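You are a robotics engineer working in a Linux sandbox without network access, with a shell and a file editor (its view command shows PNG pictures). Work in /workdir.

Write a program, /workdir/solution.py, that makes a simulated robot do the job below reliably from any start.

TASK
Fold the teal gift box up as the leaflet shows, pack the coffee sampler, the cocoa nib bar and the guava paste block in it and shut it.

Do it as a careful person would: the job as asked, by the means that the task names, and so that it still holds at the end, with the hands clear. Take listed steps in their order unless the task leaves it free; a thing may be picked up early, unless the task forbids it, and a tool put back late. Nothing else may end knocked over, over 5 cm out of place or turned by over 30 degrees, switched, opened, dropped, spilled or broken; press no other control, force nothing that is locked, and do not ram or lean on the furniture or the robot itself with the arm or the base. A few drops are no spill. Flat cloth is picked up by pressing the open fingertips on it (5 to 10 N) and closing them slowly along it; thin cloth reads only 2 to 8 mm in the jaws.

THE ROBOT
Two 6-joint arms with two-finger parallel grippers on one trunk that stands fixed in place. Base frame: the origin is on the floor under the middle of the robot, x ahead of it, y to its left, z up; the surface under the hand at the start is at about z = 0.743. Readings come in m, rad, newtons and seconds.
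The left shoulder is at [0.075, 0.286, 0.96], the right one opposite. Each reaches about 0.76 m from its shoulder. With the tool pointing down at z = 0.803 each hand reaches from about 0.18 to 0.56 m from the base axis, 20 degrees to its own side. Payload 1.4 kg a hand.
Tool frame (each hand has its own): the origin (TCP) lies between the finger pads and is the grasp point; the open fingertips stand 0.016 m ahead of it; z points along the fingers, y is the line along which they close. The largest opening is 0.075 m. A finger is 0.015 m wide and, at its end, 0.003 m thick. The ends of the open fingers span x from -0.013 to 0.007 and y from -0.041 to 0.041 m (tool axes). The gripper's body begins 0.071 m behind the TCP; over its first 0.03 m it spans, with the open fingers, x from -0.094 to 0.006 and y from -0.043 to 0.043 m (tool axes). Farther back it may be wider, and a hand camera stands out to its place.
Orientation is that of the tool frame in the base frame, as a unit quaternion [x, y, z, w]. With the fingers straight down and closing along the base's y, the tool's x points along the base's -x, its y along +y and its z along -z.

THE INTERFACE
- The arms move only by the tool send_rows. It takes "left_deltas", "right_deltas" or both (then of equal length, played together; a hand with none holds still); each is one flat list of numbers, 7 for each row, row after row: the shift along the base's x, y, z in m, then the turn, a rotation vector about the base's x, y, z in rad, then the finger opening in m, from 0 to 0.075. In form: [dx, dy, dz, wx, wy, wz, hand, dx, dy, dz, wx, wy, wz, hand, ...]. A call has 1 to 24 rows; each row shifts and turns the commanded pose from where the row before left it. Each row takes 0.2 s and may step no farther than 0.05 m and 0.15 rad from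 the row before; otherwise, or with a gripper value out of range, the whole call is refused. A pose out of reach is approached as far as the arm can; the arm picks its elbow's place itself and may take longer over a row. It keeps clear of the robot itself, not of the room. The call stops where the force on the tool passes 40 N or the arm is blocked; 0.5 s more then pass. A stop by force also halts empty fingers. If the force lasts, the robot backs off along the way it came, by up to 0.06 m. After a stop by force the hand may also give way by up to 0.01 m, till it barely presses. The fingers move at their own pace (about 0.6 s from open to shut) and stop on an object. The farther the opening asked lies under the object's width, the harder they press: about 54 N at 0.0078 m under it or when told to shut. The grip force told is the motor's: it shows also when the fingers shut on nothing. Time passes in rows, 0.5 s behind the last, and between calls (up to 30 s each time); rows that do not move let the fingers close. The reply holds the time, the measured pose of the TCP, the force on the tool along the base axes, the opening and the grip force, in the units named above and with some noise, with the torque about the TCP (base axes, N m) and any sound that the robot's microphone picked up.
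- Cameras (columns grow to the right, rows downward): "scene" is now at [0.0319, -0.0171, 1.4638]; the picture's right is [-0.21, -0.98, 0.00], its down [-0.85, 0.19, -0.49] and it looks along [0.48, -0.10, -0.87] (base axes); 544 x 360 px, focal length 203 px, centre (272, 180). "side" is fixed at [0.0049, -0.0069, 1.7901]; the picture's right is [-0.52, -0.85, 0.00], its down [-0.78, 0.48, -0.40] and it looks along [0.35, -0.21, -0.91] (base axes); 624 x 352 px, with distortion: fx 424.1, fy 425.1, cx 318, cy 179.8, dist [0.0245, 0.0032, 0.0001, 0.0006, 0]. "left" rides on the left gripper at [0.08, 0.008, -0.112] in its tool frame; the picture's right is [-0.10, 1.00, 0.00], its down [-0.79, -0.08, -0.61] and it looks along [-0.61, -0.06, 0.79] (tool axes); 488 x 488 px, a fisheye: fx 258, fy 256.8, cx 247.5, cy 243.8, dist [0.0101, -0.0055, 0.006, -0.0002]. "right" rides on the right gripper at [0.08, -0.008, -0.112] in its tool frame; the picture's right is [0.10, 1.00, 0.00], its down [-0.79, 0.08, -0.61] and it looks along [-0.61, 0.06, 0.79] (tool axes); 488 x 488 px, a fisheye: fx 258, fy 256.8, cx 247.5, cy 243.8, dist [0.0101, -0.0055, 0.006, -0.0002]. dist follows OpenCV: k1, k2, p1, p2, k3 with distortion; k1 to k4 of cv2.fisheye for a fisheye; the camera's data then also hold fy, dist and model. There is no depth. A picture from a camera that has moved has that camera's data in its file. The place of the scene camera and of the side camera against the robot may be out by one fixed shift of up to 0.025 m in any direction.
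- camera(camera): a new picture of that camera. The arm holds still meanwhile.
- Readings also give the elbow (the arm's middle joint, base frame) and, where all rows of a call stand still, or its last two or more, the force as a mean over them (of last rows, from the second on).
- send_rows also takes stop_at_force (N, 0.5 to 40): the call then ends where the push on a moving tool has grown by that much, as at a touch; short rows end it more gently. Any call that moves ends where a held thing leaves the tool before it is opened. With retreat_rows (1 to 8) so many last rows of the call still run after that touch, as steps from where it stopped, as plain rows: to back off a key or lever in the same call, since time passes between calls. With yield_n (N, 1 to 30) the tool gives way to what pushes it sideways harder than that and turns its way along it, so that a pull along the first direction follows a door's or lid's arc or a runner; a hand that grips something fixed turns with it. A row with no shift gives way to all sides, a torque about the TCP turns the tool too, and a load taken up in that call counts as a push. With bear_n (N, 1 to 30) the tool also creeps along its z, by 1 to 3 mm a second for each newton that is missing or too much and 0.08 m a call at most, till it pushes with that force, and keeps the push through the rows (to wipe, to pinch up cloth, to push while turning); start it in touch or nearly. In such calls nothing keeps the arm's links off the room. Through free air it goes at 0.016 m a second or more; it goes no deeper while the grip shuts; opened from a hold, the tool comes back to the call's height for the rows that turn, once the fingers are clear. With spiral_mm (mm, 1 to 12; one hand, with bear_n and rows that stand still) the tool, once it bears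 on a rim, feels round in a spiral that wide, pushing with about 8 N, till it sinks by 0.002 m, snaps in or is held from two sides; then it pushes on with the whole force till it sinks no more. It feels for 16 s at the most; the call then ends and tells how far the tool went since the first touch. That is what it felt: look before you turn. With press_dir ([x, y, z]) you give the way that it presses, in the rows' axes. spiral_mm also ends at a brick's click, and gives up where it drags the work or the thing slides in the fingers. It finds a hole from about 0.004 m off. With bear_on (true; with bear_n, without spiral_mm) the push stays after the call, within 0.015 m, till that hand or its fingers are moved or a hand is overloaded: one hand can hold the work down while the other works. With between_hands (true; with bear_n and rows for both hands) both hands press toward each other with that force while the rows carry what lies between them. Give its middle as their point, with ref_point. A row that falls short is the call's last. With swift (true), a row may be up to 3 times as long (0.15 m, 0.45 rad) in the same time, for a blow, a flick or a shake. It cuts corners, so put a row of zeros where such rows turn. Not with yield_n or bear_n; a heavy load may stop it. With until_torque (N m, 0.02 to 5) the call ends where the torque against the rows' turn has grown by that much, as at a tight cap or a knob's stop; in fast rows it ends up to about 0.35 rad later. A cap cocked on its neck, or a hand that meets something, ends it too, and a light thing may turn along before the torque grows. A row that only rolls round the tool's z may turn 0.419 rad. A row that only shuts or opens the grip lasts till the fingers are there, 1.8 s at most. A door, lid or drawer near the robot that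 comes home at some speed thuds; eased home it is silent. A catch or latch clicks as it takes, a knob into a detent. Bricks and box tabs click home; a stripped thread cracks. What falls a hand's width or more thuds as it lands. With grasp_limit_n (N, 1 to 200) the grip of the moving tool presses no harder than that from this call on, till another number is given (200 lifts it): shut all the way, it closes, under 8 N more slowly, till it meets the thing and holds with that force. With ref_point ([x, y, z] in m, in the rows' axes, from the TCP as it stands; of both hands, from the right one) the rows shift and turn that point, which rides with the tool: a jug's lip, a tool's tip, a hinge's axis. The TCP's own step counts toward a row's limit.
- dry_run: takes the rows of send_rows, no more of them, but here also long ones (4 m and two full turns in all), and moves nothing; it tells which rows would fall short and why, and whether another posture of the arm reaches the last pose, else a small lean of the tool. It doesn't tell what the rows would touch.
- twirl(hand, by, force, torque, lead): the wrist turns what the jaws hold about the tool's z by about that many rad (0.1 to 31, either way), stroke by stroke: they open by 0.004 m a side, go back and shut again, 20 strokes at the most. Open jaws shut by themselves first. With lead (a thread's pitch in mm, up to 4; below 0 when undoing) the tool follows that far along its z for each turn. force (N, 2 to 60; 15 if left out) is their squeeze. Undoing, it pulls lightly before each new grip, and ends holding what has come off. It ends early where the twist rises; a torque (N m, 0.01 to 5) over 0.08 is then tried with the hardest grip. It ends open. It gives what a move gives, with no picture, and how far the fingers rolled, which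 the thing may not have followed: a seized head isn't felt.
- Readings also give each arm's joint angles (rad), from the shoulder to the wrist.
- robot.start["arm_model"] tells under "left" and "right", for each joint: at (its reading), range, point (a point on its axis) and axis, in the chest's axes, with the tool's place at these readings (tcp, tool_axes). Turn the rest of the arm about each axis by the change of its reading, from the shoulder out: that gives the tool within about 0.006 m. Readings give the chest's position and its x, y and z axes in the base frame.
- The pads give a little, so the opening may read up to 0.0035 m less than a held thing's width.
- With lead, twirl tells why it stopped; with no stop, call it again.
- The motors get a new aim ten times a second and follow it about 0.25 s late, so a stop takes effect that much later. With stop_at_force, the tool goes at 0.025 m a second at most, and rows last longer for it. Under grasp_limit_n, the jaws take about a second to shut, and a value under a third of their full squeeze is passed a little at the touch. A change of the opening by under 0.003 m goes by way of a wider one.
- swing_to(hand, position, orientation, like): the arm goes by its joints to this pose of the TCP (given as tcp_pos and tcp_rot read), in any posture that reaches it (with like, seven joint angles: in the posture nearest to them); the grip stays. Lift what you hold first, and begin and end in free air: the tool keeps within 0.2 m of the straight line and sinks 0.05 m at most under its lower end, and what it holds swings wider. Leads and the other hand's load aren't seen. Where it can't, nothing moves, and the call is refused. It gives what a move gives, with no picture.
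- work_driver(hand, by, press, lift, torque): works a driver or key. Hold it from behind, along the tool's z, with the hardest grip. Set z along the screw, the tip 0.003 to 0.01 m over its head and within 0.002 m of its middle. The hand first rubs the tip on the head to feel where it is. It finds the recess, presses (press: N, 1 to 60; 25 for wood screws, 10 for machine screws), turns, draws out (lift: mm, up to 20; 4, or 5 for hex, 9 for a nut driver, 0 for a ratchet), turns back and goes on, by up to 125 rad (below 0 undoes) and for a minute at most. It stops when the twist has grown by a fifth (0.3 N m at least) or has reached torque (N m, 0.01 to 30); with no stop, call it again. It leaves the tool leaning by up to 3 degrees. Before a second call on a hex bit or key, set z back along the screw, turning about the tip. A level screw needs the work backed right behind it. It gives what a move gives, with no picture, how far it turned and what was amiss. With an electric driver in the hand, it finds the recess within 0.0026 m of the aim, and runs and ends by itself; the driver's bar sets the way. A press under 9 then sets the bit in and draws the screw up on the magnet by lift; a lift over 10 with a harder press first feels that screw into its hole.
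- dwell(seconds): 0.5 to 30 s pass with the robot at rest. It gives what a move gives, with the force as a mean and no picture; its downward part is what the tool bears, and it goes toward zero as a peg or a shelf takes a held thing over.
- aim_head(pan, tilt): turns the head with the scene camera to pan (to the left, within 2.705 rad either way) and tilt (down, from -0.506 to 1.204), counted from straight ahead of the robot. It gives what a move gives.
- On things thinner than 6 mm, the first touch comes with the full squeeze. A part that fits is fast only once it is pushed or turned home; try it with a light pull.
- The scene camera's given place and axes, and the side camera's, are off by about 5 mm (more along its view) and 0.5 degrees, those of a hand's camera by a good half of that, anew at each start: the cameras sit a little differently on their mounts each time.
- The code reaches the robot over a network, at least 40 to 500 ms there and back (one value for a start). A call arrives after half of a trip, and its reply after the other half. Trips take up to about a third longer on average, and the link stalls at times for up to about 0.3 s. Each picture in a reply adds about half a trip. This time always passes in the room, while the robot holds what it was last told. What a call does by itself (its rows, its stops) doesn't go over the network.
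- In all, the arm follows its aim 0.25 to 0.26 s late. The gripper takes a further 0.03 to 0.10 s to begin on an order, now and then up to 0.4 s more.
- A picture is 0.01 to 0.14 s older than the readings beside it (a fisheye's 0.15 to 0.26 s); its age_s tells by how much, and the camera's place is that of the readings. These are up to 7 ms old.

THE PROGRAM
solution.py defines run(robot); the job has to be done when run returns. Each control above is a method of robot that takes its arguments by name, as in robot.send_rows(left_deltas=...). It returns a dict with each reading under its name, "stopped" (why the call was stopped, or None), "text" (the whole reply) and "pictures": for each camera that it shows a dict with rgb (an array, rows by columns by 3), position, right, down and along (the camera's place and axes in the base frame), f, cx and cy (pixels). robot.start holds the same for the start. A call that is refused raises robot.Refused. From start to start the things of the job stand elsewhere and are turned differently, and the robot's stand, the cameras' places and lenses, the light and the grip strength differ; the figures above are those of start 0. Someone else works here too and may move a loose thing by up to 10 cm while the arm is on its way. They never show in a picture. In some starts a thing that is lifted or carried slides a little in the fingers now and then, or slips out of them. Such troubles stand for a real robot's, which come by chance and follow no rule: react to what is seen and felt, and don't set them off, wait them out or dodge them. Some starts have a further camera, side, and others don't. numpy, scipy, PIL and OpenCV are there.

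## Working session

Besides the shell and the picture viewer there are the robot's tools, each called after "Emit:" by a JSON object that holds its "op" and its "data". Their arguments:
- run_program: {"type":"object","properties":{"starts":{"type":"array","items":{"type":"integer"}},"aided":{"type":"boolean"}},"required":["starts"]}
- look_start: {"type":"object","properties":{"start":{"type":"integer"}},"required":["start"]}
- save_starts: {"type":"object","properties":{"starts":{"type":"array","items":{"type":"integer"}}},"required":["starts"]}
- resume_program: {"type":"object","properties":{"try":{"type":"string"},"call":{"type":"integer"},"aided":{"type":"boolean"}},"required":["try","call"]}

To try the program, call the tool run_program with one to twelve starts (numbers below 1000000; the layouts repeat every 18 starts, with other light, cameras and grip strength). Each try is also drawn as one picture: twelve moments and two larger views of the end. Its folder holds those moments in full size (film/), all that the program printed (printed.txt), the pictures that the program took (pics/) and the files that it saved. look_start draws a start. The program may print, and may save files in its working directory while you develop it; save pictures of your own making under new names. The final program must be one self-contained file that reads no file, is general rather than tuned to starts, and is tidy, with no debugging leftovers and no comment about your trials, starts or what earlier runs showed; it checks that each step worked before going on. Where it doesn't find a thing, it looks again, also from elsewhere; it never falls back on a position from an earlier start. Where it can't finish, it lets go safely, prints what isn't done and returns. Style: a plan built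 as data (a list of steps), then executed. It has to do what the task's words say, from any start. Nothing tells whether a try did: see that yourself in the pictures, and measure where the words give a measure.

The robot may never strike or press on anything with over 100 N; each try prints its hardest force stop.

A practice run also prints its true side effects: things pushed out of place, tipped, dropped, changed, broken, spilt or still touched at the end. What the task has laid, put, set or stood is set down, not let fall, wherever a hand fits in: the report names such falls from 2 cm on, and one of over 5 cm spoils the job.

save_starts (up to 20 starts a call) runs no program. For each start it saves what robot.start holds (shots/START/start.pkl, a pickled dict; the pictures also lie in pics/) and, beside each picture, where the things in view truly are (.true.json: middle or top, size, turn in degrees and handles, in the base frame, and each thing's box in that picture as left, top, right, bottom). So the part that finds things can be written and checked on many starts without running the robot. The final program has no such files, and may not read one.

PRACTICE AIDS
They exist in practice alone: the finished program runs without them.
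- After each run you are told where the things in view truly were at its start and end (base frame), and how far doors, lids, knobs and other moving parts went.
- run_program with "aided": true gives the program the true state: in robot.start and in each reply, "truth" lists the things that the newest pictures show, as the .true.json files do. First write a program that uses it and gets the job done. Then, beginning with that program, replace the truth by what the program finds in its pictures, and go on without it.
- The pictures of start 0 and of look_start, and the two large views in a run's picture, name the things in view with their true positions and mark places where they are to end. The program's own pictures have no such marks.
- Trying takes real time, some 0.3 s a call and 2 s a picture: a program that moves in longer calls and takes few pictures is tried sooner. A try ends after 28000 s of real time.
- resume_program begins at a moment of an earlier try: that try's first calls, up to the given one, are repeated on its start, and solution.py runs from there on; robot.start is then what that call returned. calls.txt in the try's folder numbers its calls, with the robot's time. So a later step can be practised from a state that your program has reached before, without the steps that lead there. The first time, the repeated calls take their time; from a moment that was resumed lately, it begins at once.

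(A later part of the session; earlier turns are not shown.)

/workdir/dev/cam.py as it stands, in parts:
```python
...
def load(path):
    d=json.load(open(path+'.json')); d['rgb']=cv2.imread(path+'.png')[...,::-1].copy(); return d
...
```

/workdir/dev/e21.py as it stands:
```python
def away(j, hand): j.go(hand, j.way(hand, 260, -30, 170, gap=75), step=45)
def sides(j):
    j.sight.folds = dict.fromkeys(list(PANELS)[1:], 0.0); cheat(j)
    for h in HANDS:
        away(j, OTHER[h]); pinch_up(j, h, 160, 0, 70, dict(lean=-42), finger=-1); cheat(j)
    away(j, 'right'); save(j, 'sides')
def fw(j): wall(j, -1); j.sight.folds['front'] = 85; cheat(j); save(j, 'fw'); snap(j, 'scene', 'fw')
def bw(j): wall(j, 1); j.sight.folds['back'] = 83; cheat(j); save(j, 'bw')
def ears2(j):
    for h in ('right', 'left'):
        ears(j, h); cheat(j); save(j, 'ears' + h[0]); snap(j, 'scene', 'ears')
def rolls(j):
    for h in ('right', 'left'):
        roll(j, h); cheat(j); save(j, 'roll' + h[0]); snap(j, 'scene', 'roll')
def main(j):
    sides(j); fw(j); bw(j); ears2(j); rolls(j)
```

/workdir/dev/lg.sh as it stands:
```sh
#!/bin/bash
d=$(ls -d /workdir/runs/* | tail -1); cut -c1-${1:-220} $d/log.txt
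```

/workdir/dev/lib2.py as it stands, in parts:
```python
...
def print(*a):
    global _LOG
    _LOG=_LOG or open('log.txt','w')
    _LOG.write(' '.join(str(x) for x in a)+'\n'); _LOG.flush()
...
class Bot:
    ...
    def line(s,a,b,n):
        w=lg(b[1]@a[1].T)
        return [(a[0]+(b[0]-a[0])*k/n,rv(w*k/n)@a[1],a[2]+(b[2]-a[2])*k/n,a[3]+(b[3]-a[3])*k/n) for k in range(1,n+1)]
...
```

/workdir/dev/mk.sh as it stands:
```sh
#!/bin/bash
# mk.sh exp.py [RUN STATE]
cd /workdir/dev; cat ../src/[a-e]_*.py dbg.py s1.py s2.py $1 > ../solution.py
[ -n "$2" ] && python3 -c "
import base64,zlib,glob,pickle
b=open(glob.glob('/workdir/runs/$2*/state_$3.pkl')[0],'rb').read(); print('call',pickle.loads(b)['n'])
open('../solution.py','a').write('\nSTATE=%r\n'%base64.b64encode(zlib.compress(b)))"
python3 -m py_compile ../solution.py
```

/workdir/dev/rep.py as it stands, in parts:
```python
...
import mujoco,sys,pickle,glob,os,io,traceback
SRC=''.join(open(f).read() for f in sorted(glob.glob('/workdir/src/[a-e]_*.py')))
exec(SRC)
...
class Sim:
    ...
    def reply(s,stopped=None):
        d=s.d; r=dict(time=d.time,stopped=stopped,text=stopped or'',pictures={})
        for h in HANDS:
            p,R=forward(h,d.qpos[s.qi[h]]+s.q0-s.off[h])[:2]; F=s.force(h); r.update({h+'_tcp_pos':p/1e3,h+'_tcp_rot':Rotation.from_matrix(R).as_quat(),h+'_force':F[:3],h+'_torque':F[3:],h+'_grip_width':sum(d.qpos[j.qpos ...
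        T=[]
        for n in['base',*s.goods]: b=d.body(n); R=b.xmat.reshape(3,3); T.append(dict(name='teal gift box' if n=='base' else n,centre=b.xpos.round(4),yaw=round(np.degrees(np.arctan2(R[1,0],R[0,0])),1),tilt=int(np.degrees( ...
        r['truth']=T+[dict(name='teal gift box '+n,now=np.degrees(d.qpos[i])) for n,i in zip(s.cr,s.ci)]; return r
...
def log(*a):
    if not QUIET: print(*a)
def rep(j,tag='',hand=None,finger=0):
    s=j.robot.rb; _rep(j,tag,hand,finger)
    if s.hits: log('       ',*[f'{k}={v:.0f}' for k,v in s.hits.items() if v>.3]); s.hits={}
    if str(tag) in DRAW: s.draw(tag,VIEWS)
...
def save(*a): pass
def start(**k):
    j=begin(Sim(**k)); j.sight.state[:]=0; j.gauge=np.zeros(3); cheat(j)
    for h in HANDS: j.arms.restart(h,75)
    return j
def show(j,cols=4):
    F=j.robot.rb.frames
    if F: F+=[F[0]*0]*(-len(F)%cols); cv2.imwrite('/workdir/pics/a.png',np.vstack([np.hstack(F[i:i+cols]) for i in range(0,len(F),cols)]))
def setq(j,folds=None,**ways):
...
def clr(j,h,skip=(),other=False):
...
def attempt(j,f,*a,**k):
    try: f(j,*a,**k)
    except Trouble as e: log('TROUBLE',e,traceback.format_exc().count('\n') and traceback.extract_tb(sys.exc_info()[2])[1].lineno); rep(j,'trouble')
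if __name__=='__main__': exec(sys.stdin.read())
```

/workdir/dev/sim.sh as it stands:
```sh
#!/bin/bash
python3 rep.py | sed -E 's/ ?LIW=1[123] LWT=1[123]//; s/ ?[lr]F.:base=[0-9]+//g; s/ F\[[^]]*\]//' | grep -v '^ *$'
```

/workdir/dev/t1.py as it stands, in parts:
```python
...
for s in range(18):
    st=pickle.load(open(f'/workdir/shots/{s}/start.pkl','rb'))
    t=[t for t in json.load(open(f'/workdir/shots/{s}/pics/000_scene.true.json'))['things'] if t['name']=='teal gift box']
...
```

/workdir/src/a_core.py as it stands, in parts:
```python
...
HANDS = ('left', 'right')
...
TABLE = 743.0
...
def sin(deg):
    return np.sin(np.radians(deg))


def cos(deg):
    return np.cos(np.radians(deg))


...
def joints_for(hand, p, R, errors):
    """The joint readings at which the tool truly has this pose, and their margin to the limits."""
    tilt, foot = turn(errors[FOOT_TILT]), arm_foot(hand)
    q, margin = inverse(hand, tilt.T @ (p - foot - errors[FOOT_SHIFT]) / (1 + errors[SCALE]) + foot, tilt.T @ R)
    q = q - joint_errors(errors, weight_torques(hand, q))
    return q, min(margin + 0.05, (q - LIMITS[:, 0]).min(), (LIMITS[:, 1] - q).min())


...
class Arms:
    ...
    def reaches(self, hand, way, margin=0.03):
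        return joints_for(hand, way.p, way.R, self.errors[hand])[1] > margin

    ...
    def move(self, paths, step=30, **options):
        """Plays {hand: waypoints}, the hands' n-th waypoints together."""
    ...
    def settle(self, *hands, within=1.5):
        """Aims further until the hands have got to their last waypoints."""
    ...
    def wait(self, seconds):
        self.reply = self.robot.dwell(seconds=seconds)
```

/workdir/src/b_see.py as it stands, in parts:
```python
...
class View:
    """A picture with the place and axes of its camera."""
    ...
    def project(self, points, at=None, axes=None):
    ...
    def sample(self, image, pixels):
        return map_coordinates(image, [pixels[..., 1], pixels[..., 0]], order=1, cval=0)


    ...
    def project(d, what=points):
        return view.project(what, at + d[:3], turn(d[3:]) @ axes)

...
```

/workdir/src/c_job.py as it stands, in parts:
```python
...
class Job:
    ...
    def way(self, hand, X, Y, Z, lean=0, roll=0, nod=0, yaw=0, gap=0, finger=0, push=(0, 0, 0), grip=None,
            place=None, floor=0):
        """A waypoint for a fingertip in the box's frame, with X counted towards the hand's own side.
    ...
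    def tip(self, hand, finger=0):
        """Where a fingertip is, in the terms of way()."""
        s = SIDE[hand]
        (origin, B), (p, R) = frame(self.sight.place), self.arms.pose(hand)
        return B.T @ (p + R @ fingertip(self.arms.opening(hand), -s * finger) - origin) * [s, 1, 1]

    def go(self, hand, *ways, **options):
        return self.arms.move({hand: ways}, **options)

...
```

```bash
cd /workdir/dev && cat > s1.py <<'EOF'

def ear_pinch(job, end, left):
    """Raises a wall by its right ear, gripped by the edges. Returns the way out."""
    def pinch(Z, press=0, nod=-4, gap=75, grip=75):
        return job.way('right', 118, end * 53.5, Z, roll=90, nod=end * nod, finger=-end, gap=gap, grip=grip, push=(0, 0, -press), floor=-9)
    rise = next(n for n in range(50, 0, -2) if job.arms.reaches('right', pinch(3, 0, n, 62), 0.15)); log('rise', rise)
    job.arms.move({'right': [pinch(90), pinch(20)], 'left': [left]})
    job.go('right', pinch(9), step=10); job.arms.settle('right')
    job.go('right', pinch(0), pinch(0), pinch(3, 22), step=10); rep(job, 'land', 'right', -end)
    job.go('right', *[pinch(3, 22, -4, 70, 0)] * 2, grasp_limit_n=15); rep(job, 'shut', 'right', -end)
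    job.go('right', pinch(3, 20, 10, 66, 0), pinch(3, 11, 30, 62, 0), pinch(3, 8, rise, 62, 0)); rep(job, 'risen', 'right', -end)
    return rise, [pinch(4, 4, rise, 62), pinch(6, 0, rise), job.way('right', 135, end * 25, 40 + 30 * (end > 0), roll=90, nod=end * (rise - 15), finger=-end, gap=75), job.way('right', 230, 0, 130, roll=90, lean=20, gap=75)]

def front_wall(job, top=149):
    hand = 'left'; place = np.array([job.sight.place[0], 0, -90]); near = np.array([min(place[0], 330), 0, -90])
    def at(a, gap=0, r=35, out=0, press=0, place=None):
        return job.way(hand, 55 + max(r - 35, 0) * 0.3, -61.5 - r * cos(a) - out * sin(a), 1.5 + r * sin(a) - out * cos(a), lean=42, roll=90, nod=90 - a, grip=gap, push=(0, 0, -press), place=place)
    a0 = np.interp(place[0], [300, 330, 365], [80, 72, 63])
    rise, leave = ear_pinch(job, -1, at(90, 75, 110, 25)); out = np.clip(64 * sin(a0 - rise) - 16, 0, 20)
    job.go(hand, at(a0 + 5, 75, 80, out + 10), at(a0, 75, 35, out), step=20); job.arms.settle(hand); rep(job, 'in', hand)
    job.go(hand, at(a0, 50, 35, out), at(a0, 25, 35, out * 0.6), at(a0, 0, 35), at(a0, 0, 35), grasp_limit_n=200); rep(job, 'grip', hand)
    job.go('right', *leave); rep(job, 'let go', hand)
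    job.go(hand, at(90), at(90, place=near), step=15); job.sight.place[:] = near; rep(job, '90', hand)
    job.go(hand, *[at(a, press=(a - 90) / 15) for a in (105, 120, 135, top)]); rep(job, 'over', hand); job.arms.settle(hand); rep(job, 'top', hand)
    job.arms.wait(10)
    job.go(hand, *[at(a) for a in (135, 120, 105, 88)]); rep(job, 'back', hand)
    job.go(hand, at(88, place=place), step=15); job.sight.place[:] = place; rep(job, 'placed', hand)
    job.go(hand, *[at(88, 45)] * 3, at(88, 45, 110)); rep(job, 'rest', hand)

def back_wall(job, top=147):
    over = np.array([400, 0, -90]); start = 62
    def grip(hand, angle, gap=0, back=0, press=0, out=0, place=None):
        r = 43 + max(back - 50, 0) * 0.5
        return job.way(hand, 133 + back, 61.5 + r * cos(angle) + out * sin(angle), 1.5 + r * sin(angle) - out * cos(angle) + np.interp(angle, [70, 90], [0, 1]),
                       lean=52, roll=90, nod=angle - 90, grip=gap, push=(0, 0, -press), place=place)
    job.go('left', job.way('left', 200, -20, 150, lean=40, roll=90, gap=75))
    rise, leave = ear_pinch(job, 1, grip('left', start + 10, 75, 110))
    job.go('left', grip('left', start, 75, 45), grip('left', start, 75), step=15); rep(job, 'in', 'left')
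    job.go('left', *[grip('left', start)] * 2, grasp_limit_n=200); rep(job, 'grip', 'left')
    job.go('right', *leave); rep(job, 'let go', 'left')
    job.arms.move({'left': [grip('left', 88)], 'right': [grip('right', 88, 75, 110)]}); rep(job, '88', 'left')
    job.go('right', grip('right', 88, 75), step=15)
    job.go('right', *[grip('right', 88)] * 2, grasp_limit_n=200); rep(job, 'both', 'right'); save(job, 'both')
    job.arms.move({h: [grip(h, 88, place=over)] for h in HANDS}, step=15); job.sight.place[:] = over; rep(job, 'moved', 'right')
    job.arms.move({h: [grip(h, a, press=(a - 88) / 12) for a in (105, 120, 135, top)] for h in HANDS}); rep(job, 'over', 'right')
    job.arms.settle(*HANDS); rep(job, 'top', 'right')
    job.arms.wait(10)
    job.arms.move({h: [grip(h, b) for b in (130, 115, 100, 86)] for h in HANDS}); rep(job, 'back', 'right')
    job.arms.move({h: [grip(h, 86, 50)] * 3 + [grip(h, 86, 50, 70)] for h in HANDS}); rep(job, 'rest', 'right')
EOF
sed -i 's/wall(j, -1)/front_wall(j)/; s/wall(j, 1)/back_wall(j)/' e21.py
for c in 365 305; do ./sim.sh <<EOF | cut -c1-150 | sed -E 's/ [LR]IW=[12].//g' | awk '/^[0-9rT]/{printf "\n%s",$0; next}{gsub(/^ +/," | ");printf "%s",$0}'
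exec(open('s1.py').read()+open('s2.py').read()+open('e21.py').read())
j=start(place=($c,-5,-88),folds={'LIW':17,'RIW':17})
attempt(j,lambda j:(fw(j),bw(j)))
EOF
done
```

```text
rise 38
3 land r[116 -54   4] g74 box[365  -5 -88] | rF-:table=19
4 shut r[116 -64   3] g61 box[364  -5 -88] | rF-:table=19 rF+:ROW=25 rF-:RFE=13
5 risen r[116 -64   4] g59 box[364  -5 -88] FW=40 RFE=8 | rF-:RFE=18 rF+:ROW=25 rF+:RFE=24
6 in l[ 56 -86  28] g75 box[364  -5 -88] FW=39 RFE=9 | rF-:RFE=15 rF+:RFE=13 rF+:ROW=11
7 grip l[ 55 -73  36] g3 box[371  -8 -90] FW=60 RFE=9 | rF-:RFE=28 rF+:RFE=33 rF+:ROW=34 lF-:FW=60 lF+:FW=45 rF-:FW=25
8 let go l[ 52 -71  39] g3 box[374  -9 -88] tilt1 z0.747 FW=60 | lF+:FW=20 lF-:FW=17 rF-:FW=16 rF+:RFE=11 rF+:ROW=22
9 90 l[ 48 -39  46] g3 box[356  -7 -90] tilt1 z0.748 BW=2 FW=82 | lF+:FW=21 lF-:FW=17
10 over l[ 49 -16  26] g3 box[340  -6 -91] tilt1 z0.7465 FW=145 LFE=-19 LOW=2 LWT=-6 RFE=-16 ROW=-4 | lF+:FW=20 lF-:FW=16 lcam:LIW=1
13 top l[ 54 -31  24] g3 box[325   0 -90] FW=147 LFE=-21 LIW=8 LOW=2 LWT=-8 RFE=-18 ROW=-3 | lF+:FW=18 lF-:FW=15 lcam:LIW=2
15 back l[ 52 -71  42] g3 box[321  -1 -90] FW=88 | lF+:FW=21 lF-:FW=14 lcam:LIW=1
16 placed l[  52 -100   42] g3 box[321  -2 -90] FW=96 | lF+:FW=15 lF-:FW=16
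17 rest l[ 81 -70 106] g45 box[332   0 -93] FW=87 | lF+:FW=12 lF-:FW=13
rise 50
21 land r[117  55   4] g74 box[332   0 -93] FW=87 | rF+:table=17
22 shut r[117  63   3] g62 box[333   0 -92] FW=87 | rF+:table=17 rF-:ROW=22 rF+:RBE=14
23 risen r[116  58   5] g59 box[327   0 -92] BW=50 FW=87 RBE=9 | rF+:RBE=16 rF-:ROW=22 rF-:RBE=27
24 in l[133  81  39] g75 box[327   0 -92] BW=50 FW=87 lid=-2 RBE=10 | rF-:RBE=17 rF+:RBE=15 rF-:ROW=9
25 grip l[134  68  44] g3 box[318  -3 -89] tilt1 z0.7463 BW=55 FW=87 LBE=-3 LLW=-2 RBE=7 | rF-:RBE=64 rF+:RBE=33 rF-:ROW=34 lF+3:LLW=3 lF+:LBE=74 lF-:LBE=65 lF-:LLW=3 lF+2:LLW=6 lF-2:LLW=2 lF-3:LLW=2
26 let go l[133  72  43] g3 box[321  -2 -90] BW=57 FW=87 | lF+2:LLW=4 lF+3:LLW=5 lF-2:LLW=4 lF-3:LLW=4 rF-:RBE=18 rF+:RBE=15 lF+:LBE=23 lF-:LBE=46 rF-:ROW=26 lF-:LLW=3 rF+:RLW=17 lF+:LLW=3
27 88 l[133  53  48] g3 box[321  -2 -90] tilt1 z0.7471 BW=83 FW=87 LBE=-2 | lF+:LLW=2 lF+2:LLW=4 lF+3:LLW=6 lF-:LLW=4 lF-2:LLW=5 lF-3:LLW=7 lF+:LBE=16 lF-:LBE=31
29 both r[133  58  45] g3 box[323  -1 -91] tilt1 z0.7464 BW=85 FW=87 RBE=3 RLW=2 | lF+:LLW=42 lF+2:LLW=5 lF+3:LLW=6 lF-:LLW=4 lF-2:LLW=26 lF-3:LLW=26 lF+:LBE=18 lF-:LBE=33 rF-:RLW=57 rF-2:RLW=12 rF+2:RLW=53 rF+3:RLW=20 rF-:RB
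30 moved r[134  54  45] g3 box[387  -2 -88] tilt1 z0.7463 BW=85 FW=87 LBE=-2 RBE=2 RLW=2 | rF-:RLW=10 rF-2:RLW=9 rF-3:RLW=8 rF+2:RLW=6 rF+3:RLW=12 lF+:LLW=8 lF+2:LLW=7 lF+3:LLW=6 lF-:LLW=4 lF-2:LLW=5 lF-3:LLW=9 rF-:RBE=22 rF+:RBE=28 
31 over r[134  34  34] g7 box[396   0 -90] BW=136 FW=87 LBE=-8 LLW=2 lid=11 RBE=-8 | rF-:RLW=10 rF-2:RLW=9 rF-3:RLW=8 rF+2:RLW=5 rF+3:RLW=12 lF+:LLW=7 lF+2:LLW=7 lF+3:LLW=12 lF-:LLW=10 lF-2:LLW=7 lF-3:LLW=9 rF-:RBE=55 rF+:RBE=5
34 top r[136  30  35] g7 box[395   0 -90] BW=138 FW=86 LBE=-10 lid=13 RBE=-9 RFE=-2 | lF+3:LLW=3 lF-:LLW=3 rF-:RBE=56 rF+:RBE=61 lF+:LBE=57 lF-:LBE=52 rF-2:RFE=9 rF-3:RFE=8
36 back r[134  64  43] g3 box[402   1 -91] BW=88 FW=87 | rF-3:RFE=7 rF-2:RLW=7 rF-3:RLW=7 lF+3:LLW=18 lF-:LLW=13 rF-:RBE=54 rF+:RBE=61 lF+:LBE=57 lF-:LBE=52 rF+3:RLW=8 rF+2:RLW=5 lF+2:LLW=9 lF-2:LLW=
37 rest r[200  59  49] g50 box[402   1 -91] BW=81 FW=87 | rF-:RLW=1 rF-2:RLW=3 rF-3:RLW=5 rF+:RLW=3 rF+2:RLW=4 rF+3:RLW=4 lF+:LLW=4 lF+2:LLW=5 lF+3:LLW=5 lF-:LLW=4 lF-2:LLW=5 lF-3:LLW=5 rF-:RBE=5 rF+:
rise 48
3 land r[116 -54   4] g74 box[305  -5 -88] | rF-:table=19
4 shut r[116 -63   3] g62 box[303  -5 -88] | rF-:table=18 rF+:ROW=25 rF-:RFE=12
5 risen r[117 -63   5] g59 box[304  -5 -88] FW=50 RFE=9 | rF-:RFE=16 rF+:ROW=25 rF+:RFE=28
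9 in l[ 44 -63  47] g74 box[307  -6 -89] FW=48 RFE=9 | rF-:RFE=16 rF+:RFE=17 rF+:ROW=8 lF-3:platform=12 lF-:FW=3
10 grip l[ 51 -62  45] g3 box[317 -10 -92] FW=68 RFE=3 | lF-3:platform=8 lF-:FW=55 rF-:RFE=23 rF+:RFE=62 rF+:ROW=56 lpalm:platform=27 lF+:FW=50 rF-:FW=13
11 let go l[ 48 -60  46] g3 box[320  -8 -88] FW=72 | lF+:FW=40 lF-:FW=54 rF-:FW=12 rF-:RFE=15 rF+:RFE=29 rF+:ROW=31
12 90 l[ 45 -53  48] g3 box[317  -6 -91] FW=84 | lF+:FW=16 lF-:FW=17
13 over l[ 49 -21  28] g3 box[304  -2 -93] FW=146 LFE=-20 LIW=8 LWT=-8 RFE=-18 | lF+:FW=17 lF-:FW=16 lcam:LIW=2
16 top l[ 55 -27  27] g3 box[297   3 -92] FW=148 LFE=-20 LIW=7 LWT=-8 RFE=-20 | lF+:FW=22 lF-:FW=34 lcam:LIW=13
18 back l[ 47 -72  48] g3 box[294  -5 -91] FW=88 | lF+:FW=21 lF-:FW=35 lcam:LIW=13
19 placed l[ 47 -72  48] g3 box[294  -5 -91] FW=88 | lF+:FW=9 lF-:FW=12
20 rest l[ 84 -72 104] g45 box[294  -5 -91] FW=87 | lF+:FW=8 lF-:FW=11
rise 50
24 land r[117  55   4] g74 box[294  -5 -91] FW=87 | rF+:table=17
25 shut r[117  63   3] g62 box[295  -6 -91] FW=87 | rF+:table=17 rF-:ROW=22 rF+:RBE=12
26 risen r[116  58   5] g59 box[289  -5 -91] BW=50 FW=87 RBE=9 | rF+:RBE=18 rF-:ROW=22 rF-:RBE=27
27 in l[134  81  39] g75 box[289  -5 -91] BW=50 FW=87 lid=-2 RBE=10 | rF-:RBE=17 rF+:RBE=15 rF-:ROW=9
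28 grip l[134  69  43] g3 box[281  -8 -88] BW=56 FW=87 LBE=-2 RBE=7 | rF-:RBE=66 rF+:RBE=15 rF-:ROW=52 lF+3:LLW=5 lF-2:LLW=3 lF+:LBE=45 lF-:LBE=57 lF-:LLW=4 lF+2:LLW=4 lF-3:LLW=3
29 let go l[133  72  42] g3 box[283  -8 -89] BW=58 FW=87 | lF+2:LLW=4 lF+3:LLW=6 lF-:LLW=6 lF-2:LLW=6 lF-3:LLW=8 rF-:RBE=20 rF+:RBE=14 lF+:LBE=21 lF-:LBE=42 rF-:ROW=22 lF+:LLW=4 rF+:RLW=2
30 88 l[133  53  48] g3 box[283  -8 -89] tilt1 z0.7474 BW=83 FW=87 LBE=-2 | lF+:LLW=3 lF+2:LLW=4 lF+3:LLW=6 lF-:LLW=5 lF-2:LLW=6 lF-3:LLW=7 lF+:LBE=18 lF-:LBE=34
32 both r[133  58  45] g3 box[285  -7 -89] tilt1 z0.7467 BW=85 FW=87 LBE=-2 RBE=3 RLW=2 | lF+:LLW=30 lF+2:LLW=5 lF+3:LLW=6 lF-:LLW=4 lF-2:LLW=18 lF-3:LLW=18 lF+:LBE=18 lF-:LBE=34 rF-:RLW=44 rF-2:RLW=9 rF-3:RLW=7 rF+2:RLW=25 rF+3:RLW
33 moved r[135  56  45] g3 box[387  -4 -87] tilt1 z0.7465 BW=85 FW=87 LBE=-3 LLW=-2 RBE=3 RLW=3 | rF-:RLW=10 rF-2:RLW=10 rF-3:RLW=7 rF+2:RLW=5 rF+3:RLW=13 lF+:LLW=8 lF+2:LLW=7 lF+3:LLW=6 lF-:LLW=4 lF-2:LLW=5 lF-3:LLW=9 rF-:RBE=20 rF+:RBE=29
34 over r[135  33  33] g7 box[396  -1 -90] BW=136 FW=87 LBE=-8 LLW=2 lid=11 RBE=-8 | rF-:RLW=9 rF-2:RLW=9 rF-3:RLW=8 rF+2:RLW=5 rF+3:RLW=12 lF+:LLW=7 lF+2:LLW=7 lF+3:LLW=17 lF-:LLW=13 lF-2:LLW=7 lF-3:LLW=9 rF-:RBE=55 rF+:RBE=58
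37 top r[136  31  34] g8 box[395  -1 -90] BW=138 FW=86 LBE=-10 lid=13 RBE=-10 RFE=-2 | lF+3:LLW=2 lF-:LLW=2 rF-:RBE=55 rF+:RBE=61 lF+:LBE=58 lF-:LBE=51 rF-3:RFE=8
39 back r[134  63  42] g3 box[402   1 -91] BW=88 FW=87 | rF-3:RFE=6 rF-2:RLW=5 rF-3:RLW=7 lF+3:LLW=12 lF-:LLW=14 rF-:RBE=54 rF+:RBE=61 lF+:LBE=57 lF-:LBE=53 rF+3:RLW=5 rF+2:RLW=5 lF+2:LLW=7 lF-2:LLW=
40 rest r[199  59  49] g50 box[402   1 -91] BW=81 FW=87 | rF-:RLW=2 rF-2:RLW=4 rF-3:RLW=7 rF+:RLW=5 rF+2:RLW=5 rF+3:RLW=6 lF+:LLW=3 lF+2:LLW=4 lF+3:LLW=4 lF-:LLW=3 lF-2:LLW=4 lF-3:LLW=4 rF-:RBE=7 rF+:
```

```bash
cd /workdir/dev && ls ../shots | tr '\n' ' '; cat > top.py <<'EOF'
import pickle,glob,json,sys
exec(''.join(open(f).read() for f in sorted(glob.glob('/workdir/src/[a-e]_*.py'))))
def topdown(view,cell=4,x0=60,x1=900,y0=-620,y1=620,z=TABLE):
    x,y=np.meshgrid(np.arange(x1,x0,-cell),np.arange(y1,y0,-cell),indexing='ij'); px=view.project(np.stack([x,y,np.full(x.shape,z)],-1))
    return np.stack([view.sample(view.rgb[...,c],px) for c in range(3)],-1).astype(np.uint8)
if __name__=='__main__':
    ims=[]
    for s in range(18):
        d=pickle.load(open(f'/workdir/shots/{s}/start.pkl','rb')); v=View(d['pictures']['scene']); im=topdown(v)
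        for x in (300,600,700): cv2.line(im,(0,(900-x)//4),(30,(900-x)//4),(255,0,0)); cv2.line(im,(150,(900-x)//4),(160,(900-x)//4),(255,0,0))
        cv2.putText(im,str(s),(3,14),0,.5,(255,255,0)); ims.append(im)
    cv2.imwrite('/workdir/pics/a.png',np.vstack([np.hstack(ims[i:i+5]+[ims[0]*0]*(i+5-18 if i>13 else 0)) for i in range(0,18,5)])[...,::-1])
EOF
python3 top.py
```

```text
0 1 10 11 12 13 14 15 16 17 2 3 4 5 6 7 8 9 
```

View /workdir/pics/a.png

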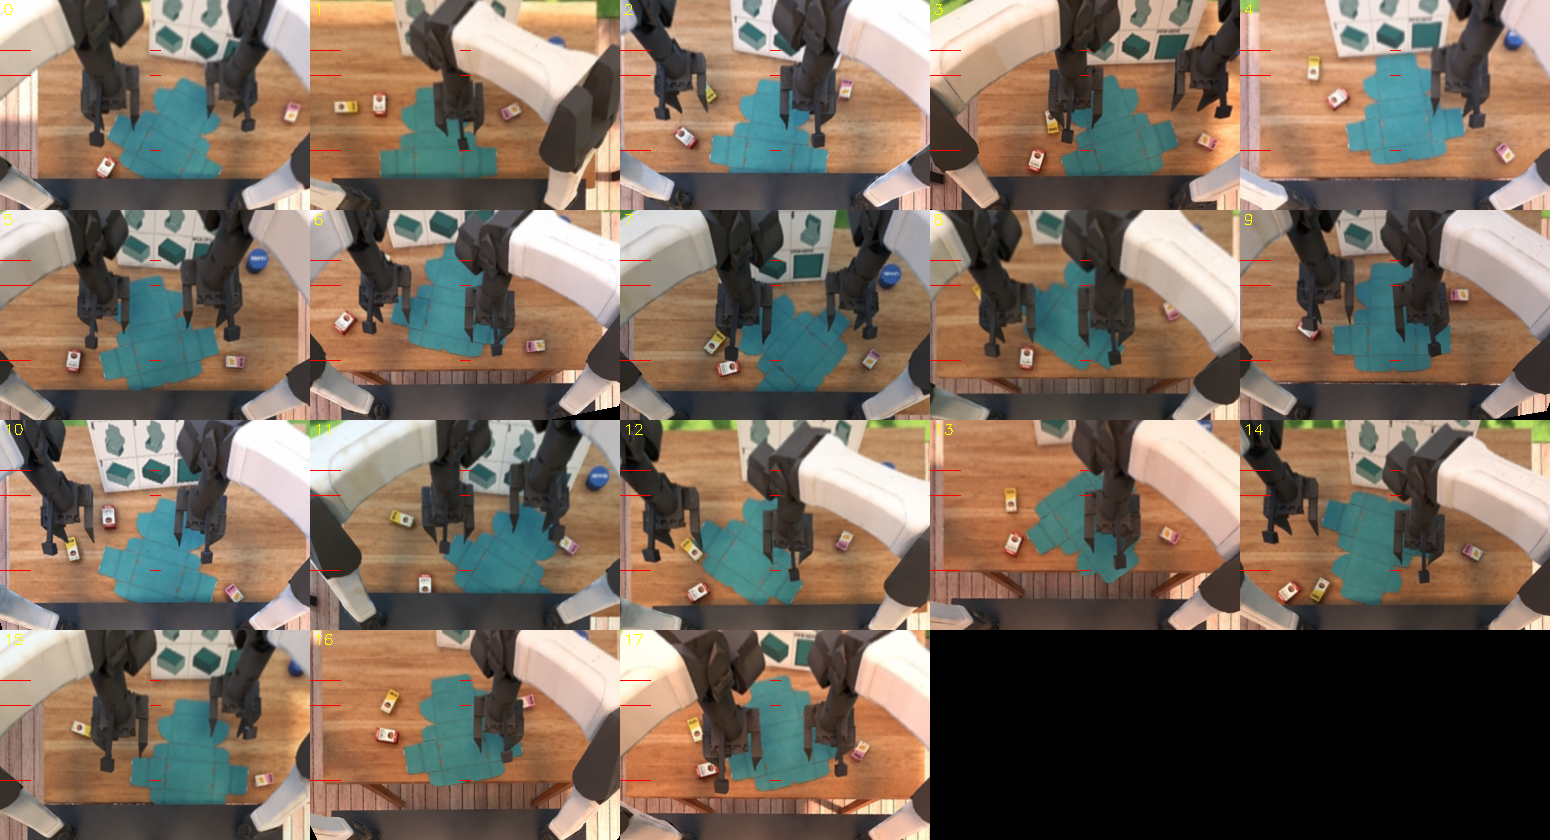

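```bash
cd /workdir/dev && python3 - <<'EOF'
s=open('s1.py').read()
a=s.index("    job.go(hand, at(90), at(90, place=near)"); b=s.index("def back_wall")
s=s[:a]+'''    job.go(hand, at(90, r=46), at(90, r=46, place=near), step=15); job.sight.place[:] = near; job.arms.settle(hand); rep(job, '90', hand)
    job.go(hand, at(90, r=32), at(90, r=32), step=5); rep(job, 'down', hand); r = np.clip(job.tip(hand)[2] - 1, 30, 46); job.arms.trim[hand][:] = 0
    job.go(hand, *[at(a, r=r, press=(a - 90) / 30) for a in (105, 120, 135, top)]); rep(job, 'over', hand)
    job.arms.wait(10)
    job.go(hand, *[at(a, r=r) for a in (135, 120, 105, 88)]); rep(job, 'back', hand)
    job.go(hand, at(88, r=r + 7), at(88, r=r + 7, place=place), step=15); job.sight.place[:] = place; job.arms.settle(hand); job.go(hand, at(88, r=r)); rep(job, 'placed', hand)
    job.go(hand, *[at(88, 45, r)] * 3, at(88, 45, 110)); rep(job, 'rest', hand)

'''+s[b:]
s=s.replace("job.way(hand, 55 + max(r - 35, 0) * 0.3,","job.way(hand, 55 + max(r - 60, 0) * 0.3,")
s=s.replace("""    job.arms.move({h: [grip(h, 88, place=over)] for h in HANDS}, step=15); job.sight.place[:] = over; rep(job, 'moved', 'right')
    job.arms.move({h: [grip(h, a, press=(a - 88) / 12) for a in (105, 120, 135, top)] for h in HANDS}); rep(job, 'over', 'right')
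    job.arms.settle(*HANDS); rep(job, 'top', 'right')
""","""    job.go('left', *[grip('left', 88, 25)] * 3); job.go('left', *[grip('left', 88)] * 2); rep(job, 'regrip', 'left')
    job.arms.move({h: [grip(h, 88, up=3), grip(h, 88, up=3, place=over)] for h in HANDS}, step=15); job.sight.place[:] = over; rep(job, 'moved', 'right')
    job.arms.move({h: [grip(h, a, press=(a - 88) / 30) for a in (105, 120, 135, top)] for h in HANDS}); rep(job, 'over', 'right')
""").replace("press=0, out=0, place=None):\n        r = 43 +","press=0, out=0, place=None, up=0):\n        r = 43 + up +").replace("top=147","top=149")
open('s1.py','w').write(s)
EOF
./sim.sh <<EOF | grep -v '^  ' | cut -c1-150 | sed -E 's/ [LR]IW=[12].//g' | tail -24
exec(open('s1.py').read()+open('s2.py').read()+open('e21.py').read())
j=start(place=(365,-5,-88),folds={'LIW':17,'RIW':17})
attempt(j,lambda j:(fw(j),bw(j)))
EOF
./mk.sh e21.py 020 cal
```

```text
4 shut r[116 -64   3] g61 box[364  -5 -88]
5 risen r[116 -64   4] g59 box[364  -5 -88] FW=40 RFE=8
6 in l[ 55 -88  28] g75 box[364  -5 -88] FW=39 RFE=9
7 grip l[ 55 -74  36] g3 box[370  -8 -90] FW=60 RFE=10
8 let go l[ 51 -71  39] g3 box[374 -10 -88] tilt1 z0.7471 FW=60
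11 90 l[ 54 -62  47] g3 box[331  -2 -91] tilt2 z0.7489 BW=2 FW=84
12 down l[ 52 -62  43] g3 box[331  -2 -90] FW=87
13 over l[ 50 -21  27] g3 box[334  -5 -92] tilt1 z0.7465 BW=2 FW=145 LFE=-19 LWT=-5 RFE=-18
15 back l[ 53 -63  45] g3 box[329  -1 -90] FW=88
18 placed l[ 54 -62  44] g3 box[365   0 -90] FW=88
19 rest l[ 70 -64 111] g45 box[366   0 -90] FW=85
rise 50
23 land r[117  55   4] g74 box[366   0 -90] FW=85
24 shut r[117  64   3] g61 box[366   0 -89] tilt1 z0.7461 BW=2 FW=85
25 risen r[117  59   5] g59 box[361   0 -89] BW=51 FW=85 RBE=8
26 in l[133  82  39] g75 box[361   0 -89] BW=50 FW=85 RBE=9
27 grip l[134  71  43] g3 box[354  -3 -87] BW=56 FW=85 LBE=-2 RBE=5
28 let go l[133  73  43] g3 box[355  -2 -88] BW=58 FW=85
29 88 l[133  53  49] g3 box[355  -2 -88] tilt1 z0.7472 BW=83 FW=86 LBE=-2
31 both r[133  58  45] g3 box[358  -1 -89] tilt1 z0.7465 BW=86 FW=86 RBE=2 RLW=2
33 regrip l[133  60  48] g3 box[363   3 -90] tilt2 z0.7477 BW=84 FW=85
34 moved r[132  57  49] g3 box[392   1 -89] tilt3 z0.749 BW=82 FW=85
TROUBLE the left hand cannot reach 3
34 trouble  box[392   1 -89] tilt3 z0.749 BW=82 FW=85
call 28
```

Emit:
{"op": "resume_program", "data": {"try": "020_start4", "call": 28, "aided": true}}

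```text
start 4: the program ran to its end; ended at 103 s after 25 calls; force stops 0; side effects: giftbox right front ear is still touched; giftbox right side is still touched; picture: runs/035_start4/film.png
truly, at the start (base frame, m): teal gift box middle [0.388, -0.04, 0.744], turned -82.0 degrees; coffee sampler middle [0.506, 0.228, 0.753], turned -143.0 degrees; teal gift box inside top [0.392, -0.039, 0.746], turned -82.0 degrees; cocoa nib bar middle [0.626, 0.323, 0.751], turned -95.0 degrees; guava paste block middle [0.291, -0.434, 0.751], turned -54.0 degrees; teal gift box right front ear middle [0.313, -0.174, 0.744], turned to -0.0 degrees (shut 90.0, open 0.0); teal gift box front wall middle [0.295, -0.052, 0.744], turned to 0.0 degrees (shut 90.0, open 0.0); teal gift box right outer wall middle [0.406, -0.169, 0.744], turned to -0.0 degrees (shut 90.0, open 0.0); teal gift box right wall top middle [0.411, -0.205, 0.744], turned to 0.0 degrees (shut 90.0, open 0.0); teal gift box right inner wall middle [0.416, -0.24, 0.744], turned to 0.0 degrees (shut 90.0, open 0.0); teal gift box right back ear middle [0.497, -0.148, 0.744], turned to 0.0 degrees (shut 90.0, open 0.0); teal gift box left front ear middle [0.28, 0.069, 0.744], turned to -0.0 degrees (shut 90.0, open 0.0); teal gift box back wall middle [0.482, -0.026, 0.744], turned to -0.0 degrees (shut 90.0, open 0.0); teal gift box left outer wall middle [0.37, 0.09, 0.745], turned to 0.0 degrees (shut 90.0, open 0.0); teal gift box left wall top middle [0.365, 0.126, 0.745], turned to 0.0 degrees (shut 90.0, open 0.0); teal gift box left back ear middle [0.463, 0.095, 0.744], turned to 0.0 degrees (shut 90.0, open 0.0)
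truly, at the end (base frame, m): teal gift box middle [0.37, -0.02, 0.745], turned -84.0 degrees; coffee sampler middle [0.506, 0.228, 0.753], turned -143.0 degrees; teal gift box inside top [0.374, -0.019, 0.746], turned -84.0 degrees; cocoa nib bar middle [0.626, 0.323, 0.751], turned -95.0 degrees; guava paste block middle [0.291, -0.434, 0.751], turned -54.0 degrees; teal gift box right front ear middle [0.29, -0.15, 0.748], turned to 2.1 degrees (shut 90.0, open 0.0); teal gift box right outer wall middle [0.383, -0.15, 0.745], turned to -0.0 degrees (shut 90.0, open 0.0); teal gift box right wall top middle [0.386, -0.186, 0.745], turned to 0.8 degrees (shut 90.0, open 0.0); teal gift box left front ear middle [0.266, 0.093, 0.747], turned to 0.0 degrees (shut 90.0, open 0.0); teal gift box right inner wall middle [0.389, -0.219, 0.754], turned to 16.3 degrees (shut 90.0, open 0.0); teal gift box front wall middle [0.277, -0.029, 0.747], turned to 4.2 degrees (shut 90.0, open 0.0); teal gift box left outer wall middle [0.358, 0.111, 0.745], turned to 0.0 degrees (shut 90.0, open 0.0); teal gift box right back ear middle [0.474, -0.133, 0.745], turned to 0.1 degrees (shut 90.0, open 0.0); teal gift box left wall top middle [0.354, 0.147, 0.745], turned to 1.0 degrees (shut 90.0, open 0.0); teal gift box left inner wall middle [0.351, 0.18, 0.755], turned to 17.4 degrees (shut 90.0, open 0.0); teal gift box back wall middle [0.464, -0.01, 0.745], turned to -0.0 degrees (shut 90.0, open 0.0)
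truly, parts that move: teal gift box right front ear turns from 90 (shut) to 0 (open) degrees: -0 at the start, -0 to 2.7 on the way, 2.1 at the end; teal gift box front wall turns from 90 (shut) to 0 (open) degrees: 0 at the start, 0 to 4.2 on the way, 4.2 at the end; teal gift box right outer wall turns from 90 (shut) to 0 (open) degrees: -0 at the start, -0.2 to -0 on the way, -0 at the end; teal gift box right wall top turns from 90 (shut) to 0 (open) degrees: 0 at the start, 0 to 5.3 on the way, 0.8 at the end; teal gift box right inner wall turns from 90 (shut) to 0 (open) degrees: 0 at the start, 0 to 42 on the way, 16.3 at the end; teal gift box right back ear turns from 90 (shut) to 0 (open) degrees: 0 at the start, 0 to 0.1 on the way, 0.1 at the end; teal gift box left front ear turns from 90 (shut) to 0 (open) degrees: -0 at the start, -0 to -0 on the way, 0 at the end; teal gift box back wall turns from 90 (shut) to 0 (open) degrees: -0 at the start, -0 to -0 on the way, -0 at the end
```

```bash
cd /workdir/dev && ./lg.sh 130 | sed -n '/state sides/,$p' | sed -E 's/ [LR]IW=1[5-8]//g'
```

```text
== state sides at call 43 t=85
rise 36
47 land r[116 -56   2] g74 F[ 0  6 17] box[369 -21 -84]
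48 shut r[117 -59   1] g67 F[ 0  0 21] box[368 -22 -85]
49 risen r[118 -60   4] g52 F[ 3 -9  8] box[369 -21 -85] FW=4 RFE=3
  !50 t=101 left hand out of reach, approached as far as the arm can: row 4 (row 4: the arm would meet the robot's body; s
EXC Trouble('the left hand fell short') ['main:709', 'fw:700', 'front_wall:610', 'go:491', 'move:227']
50 exc l[  63 -146   57] g75 F[1 1 3] box[370 -20 -84] FW=4 RFE=3
   other finger [ 63.1 -75.2  82.5]
51 exc r[114 -79  15] g19 F[-1  2  2] box[370 -20 -84] FW=4 RFE=3
   other finger [113.4 -63.2   4.5]
end t= 100.6
```

```bash
cd /workdir/dev && ./sim.sh <<'EOF'
for c in (335,360):
  j=start(place=(c,0,-90))
  for bw in (30,38,46):
    for X,lean in ((55,42),(70,50),(80,55)):
      out=[]
      for a in (135,149):
        w=j.way('left',X,-61.5-40*cos(a),1.5+40*sin(a),lean=lean,roll=90,nod=90-a,grip=3); mg=setq(j,{'BW':bw,'FW':a,'LIW':17,'RIW':17},left=w)
        out+=[round(joints_for('left',w.p,w.R,j.arms.errors['left'])[1],2),[f'{k}={v:.0f}' for v,k in clr(j,'left',('FW','LFE')) if not k.endswith(('FW','LFE'))][:3]]
      print(c,bw,X,lean,*out)
EOF
```

```text
335 30 55 42 0.53 ['F+2:LOW=0', 'cam:LIW=5', 'F+0:base=21'] 0.12 ['cam:LIW=-8', 'palm:lid=0', 'cam:table=8']
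335 30 70 50 0.48 ['cam:LIW=-10', 'F+3:LOW=0', 'F-0:base=0'] 0.23 ['cam:LIW=-20', 'cam:table=-4', 'palm:LBE=0']
335 30 80 55 0.42 ['cam:LIW=-10', 'cam:table=-4', 'F-0:base=0'] 0.28 ['cam:LIW=-14', 'cam:table=-11', 'F-1:LOW=0']
335 38 55 42 0.53 ['F+2:LOW=0', 'cam:LIW=5', 'F+0:base=21'] 0.12 ['cam:LIW=-8', 'palm:BW=0', 'cam:table=8']
335 38 70 50 0.48 ['cam:LIW=-10', 'F+3:LOW=0', 'F-0:base=0'] 0.23 ['cam:LIW=-20', 'cam:table=-4', 'motor:LBE=0']
335 38 80 55 0.42 ['cam:LIW=-10', 'cam:table=-4', 'F-0:base=0'] 0.28 ['cam:LIW=-14', 'cam:table=-11', 'F-1:LOW=0']
335 46 55 42 0.53 ['F+2:LOW=0', 'cam:LIW=5', 'F+0:base=21'] 0.12 ['cam:LIW=-8', 'wrist4:LLW=-5', 'palm:lid=-3']
335 46 70 50 0.48 ['cam:LIW=-10', 'F+3:LOW=0', 'F-0:base=0'] 0.23 ['cam:LIW=-20', 'cam:table=-4', 'palm:LLW=-2']
335 46 80 55 0.42 ['cam:LIW=-10', 'cam:table=-4', 'F-0:base=0'] 0.28 ['cam:LIW=-14', 'cam:table=-11', 'F-1:LOW=0']
360 30 55 42 0.42 ['F+1:LOW=0', 'F+1:base=0', 'cam:LWT=0'] -0.02 ['cam:LIW=-8', 'F+3:BW=0', 'palm:BW=0']
360 30 70 50 0.49 ['cam:LIW=-10', 'cam:table=6', 'F+0:base=21'] 0.1 ['cam:LIW=-20', 'cam:table=-4', 'F+3:base=0']
360 30 80 55 0.43 ['cam:LIW=-10', 'cam:table=-4', 'stalk:LIW=12'] 0.16 ['cam:LIW=-14', 'cam:table=-11', 'F+3:BW=0']
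360 38 55 42 0.42 ['F+1:LOW=0', 'F+1:base=0', 'cam:LWT=0'] -0.02 ['cam:LIW=-8', 'motor:lid=0', 'cam:table=8']
360 38 70 50 0.49 ['cam:LIW=-10', 'cam:table=6', 'F+0:base=21'] 0.1 ['cam:LIW=-20', 'cam:table=-4', 'F+3:LBE=0']
360 38 80 55 0.43 ['cam:LIW=-10', 'cam:table=-4', 'stalk:LIW=12'] 0.16 ['cam:LIW=-14', 'cam:table=-11', 'F+2:LBE=0']
360 46 55 42 0.42 ['F+1:LOW=0', 'F+1:base=0', 'cam:LWT=0'] -0.02 ['cam:LIW=-8', 'wrist4:LLW=-5', 'palm:lid=-3']
360 46 70 50 0.49 ['cam:LIW=-10', 'cam:table=6', 'F+0:base=21'] 0.1 ['cam:LIW=-20', 'cam:table=-4', 'palm:LLW=-2']
360 46 80 55 0.43 ['cam:LIW=-10', 'cam:table=-4', 'stalk:LIW=12'] 0.16 ['cam:LIW=-14', 'cam:table=-11', 'F-1:LOW=0']
```

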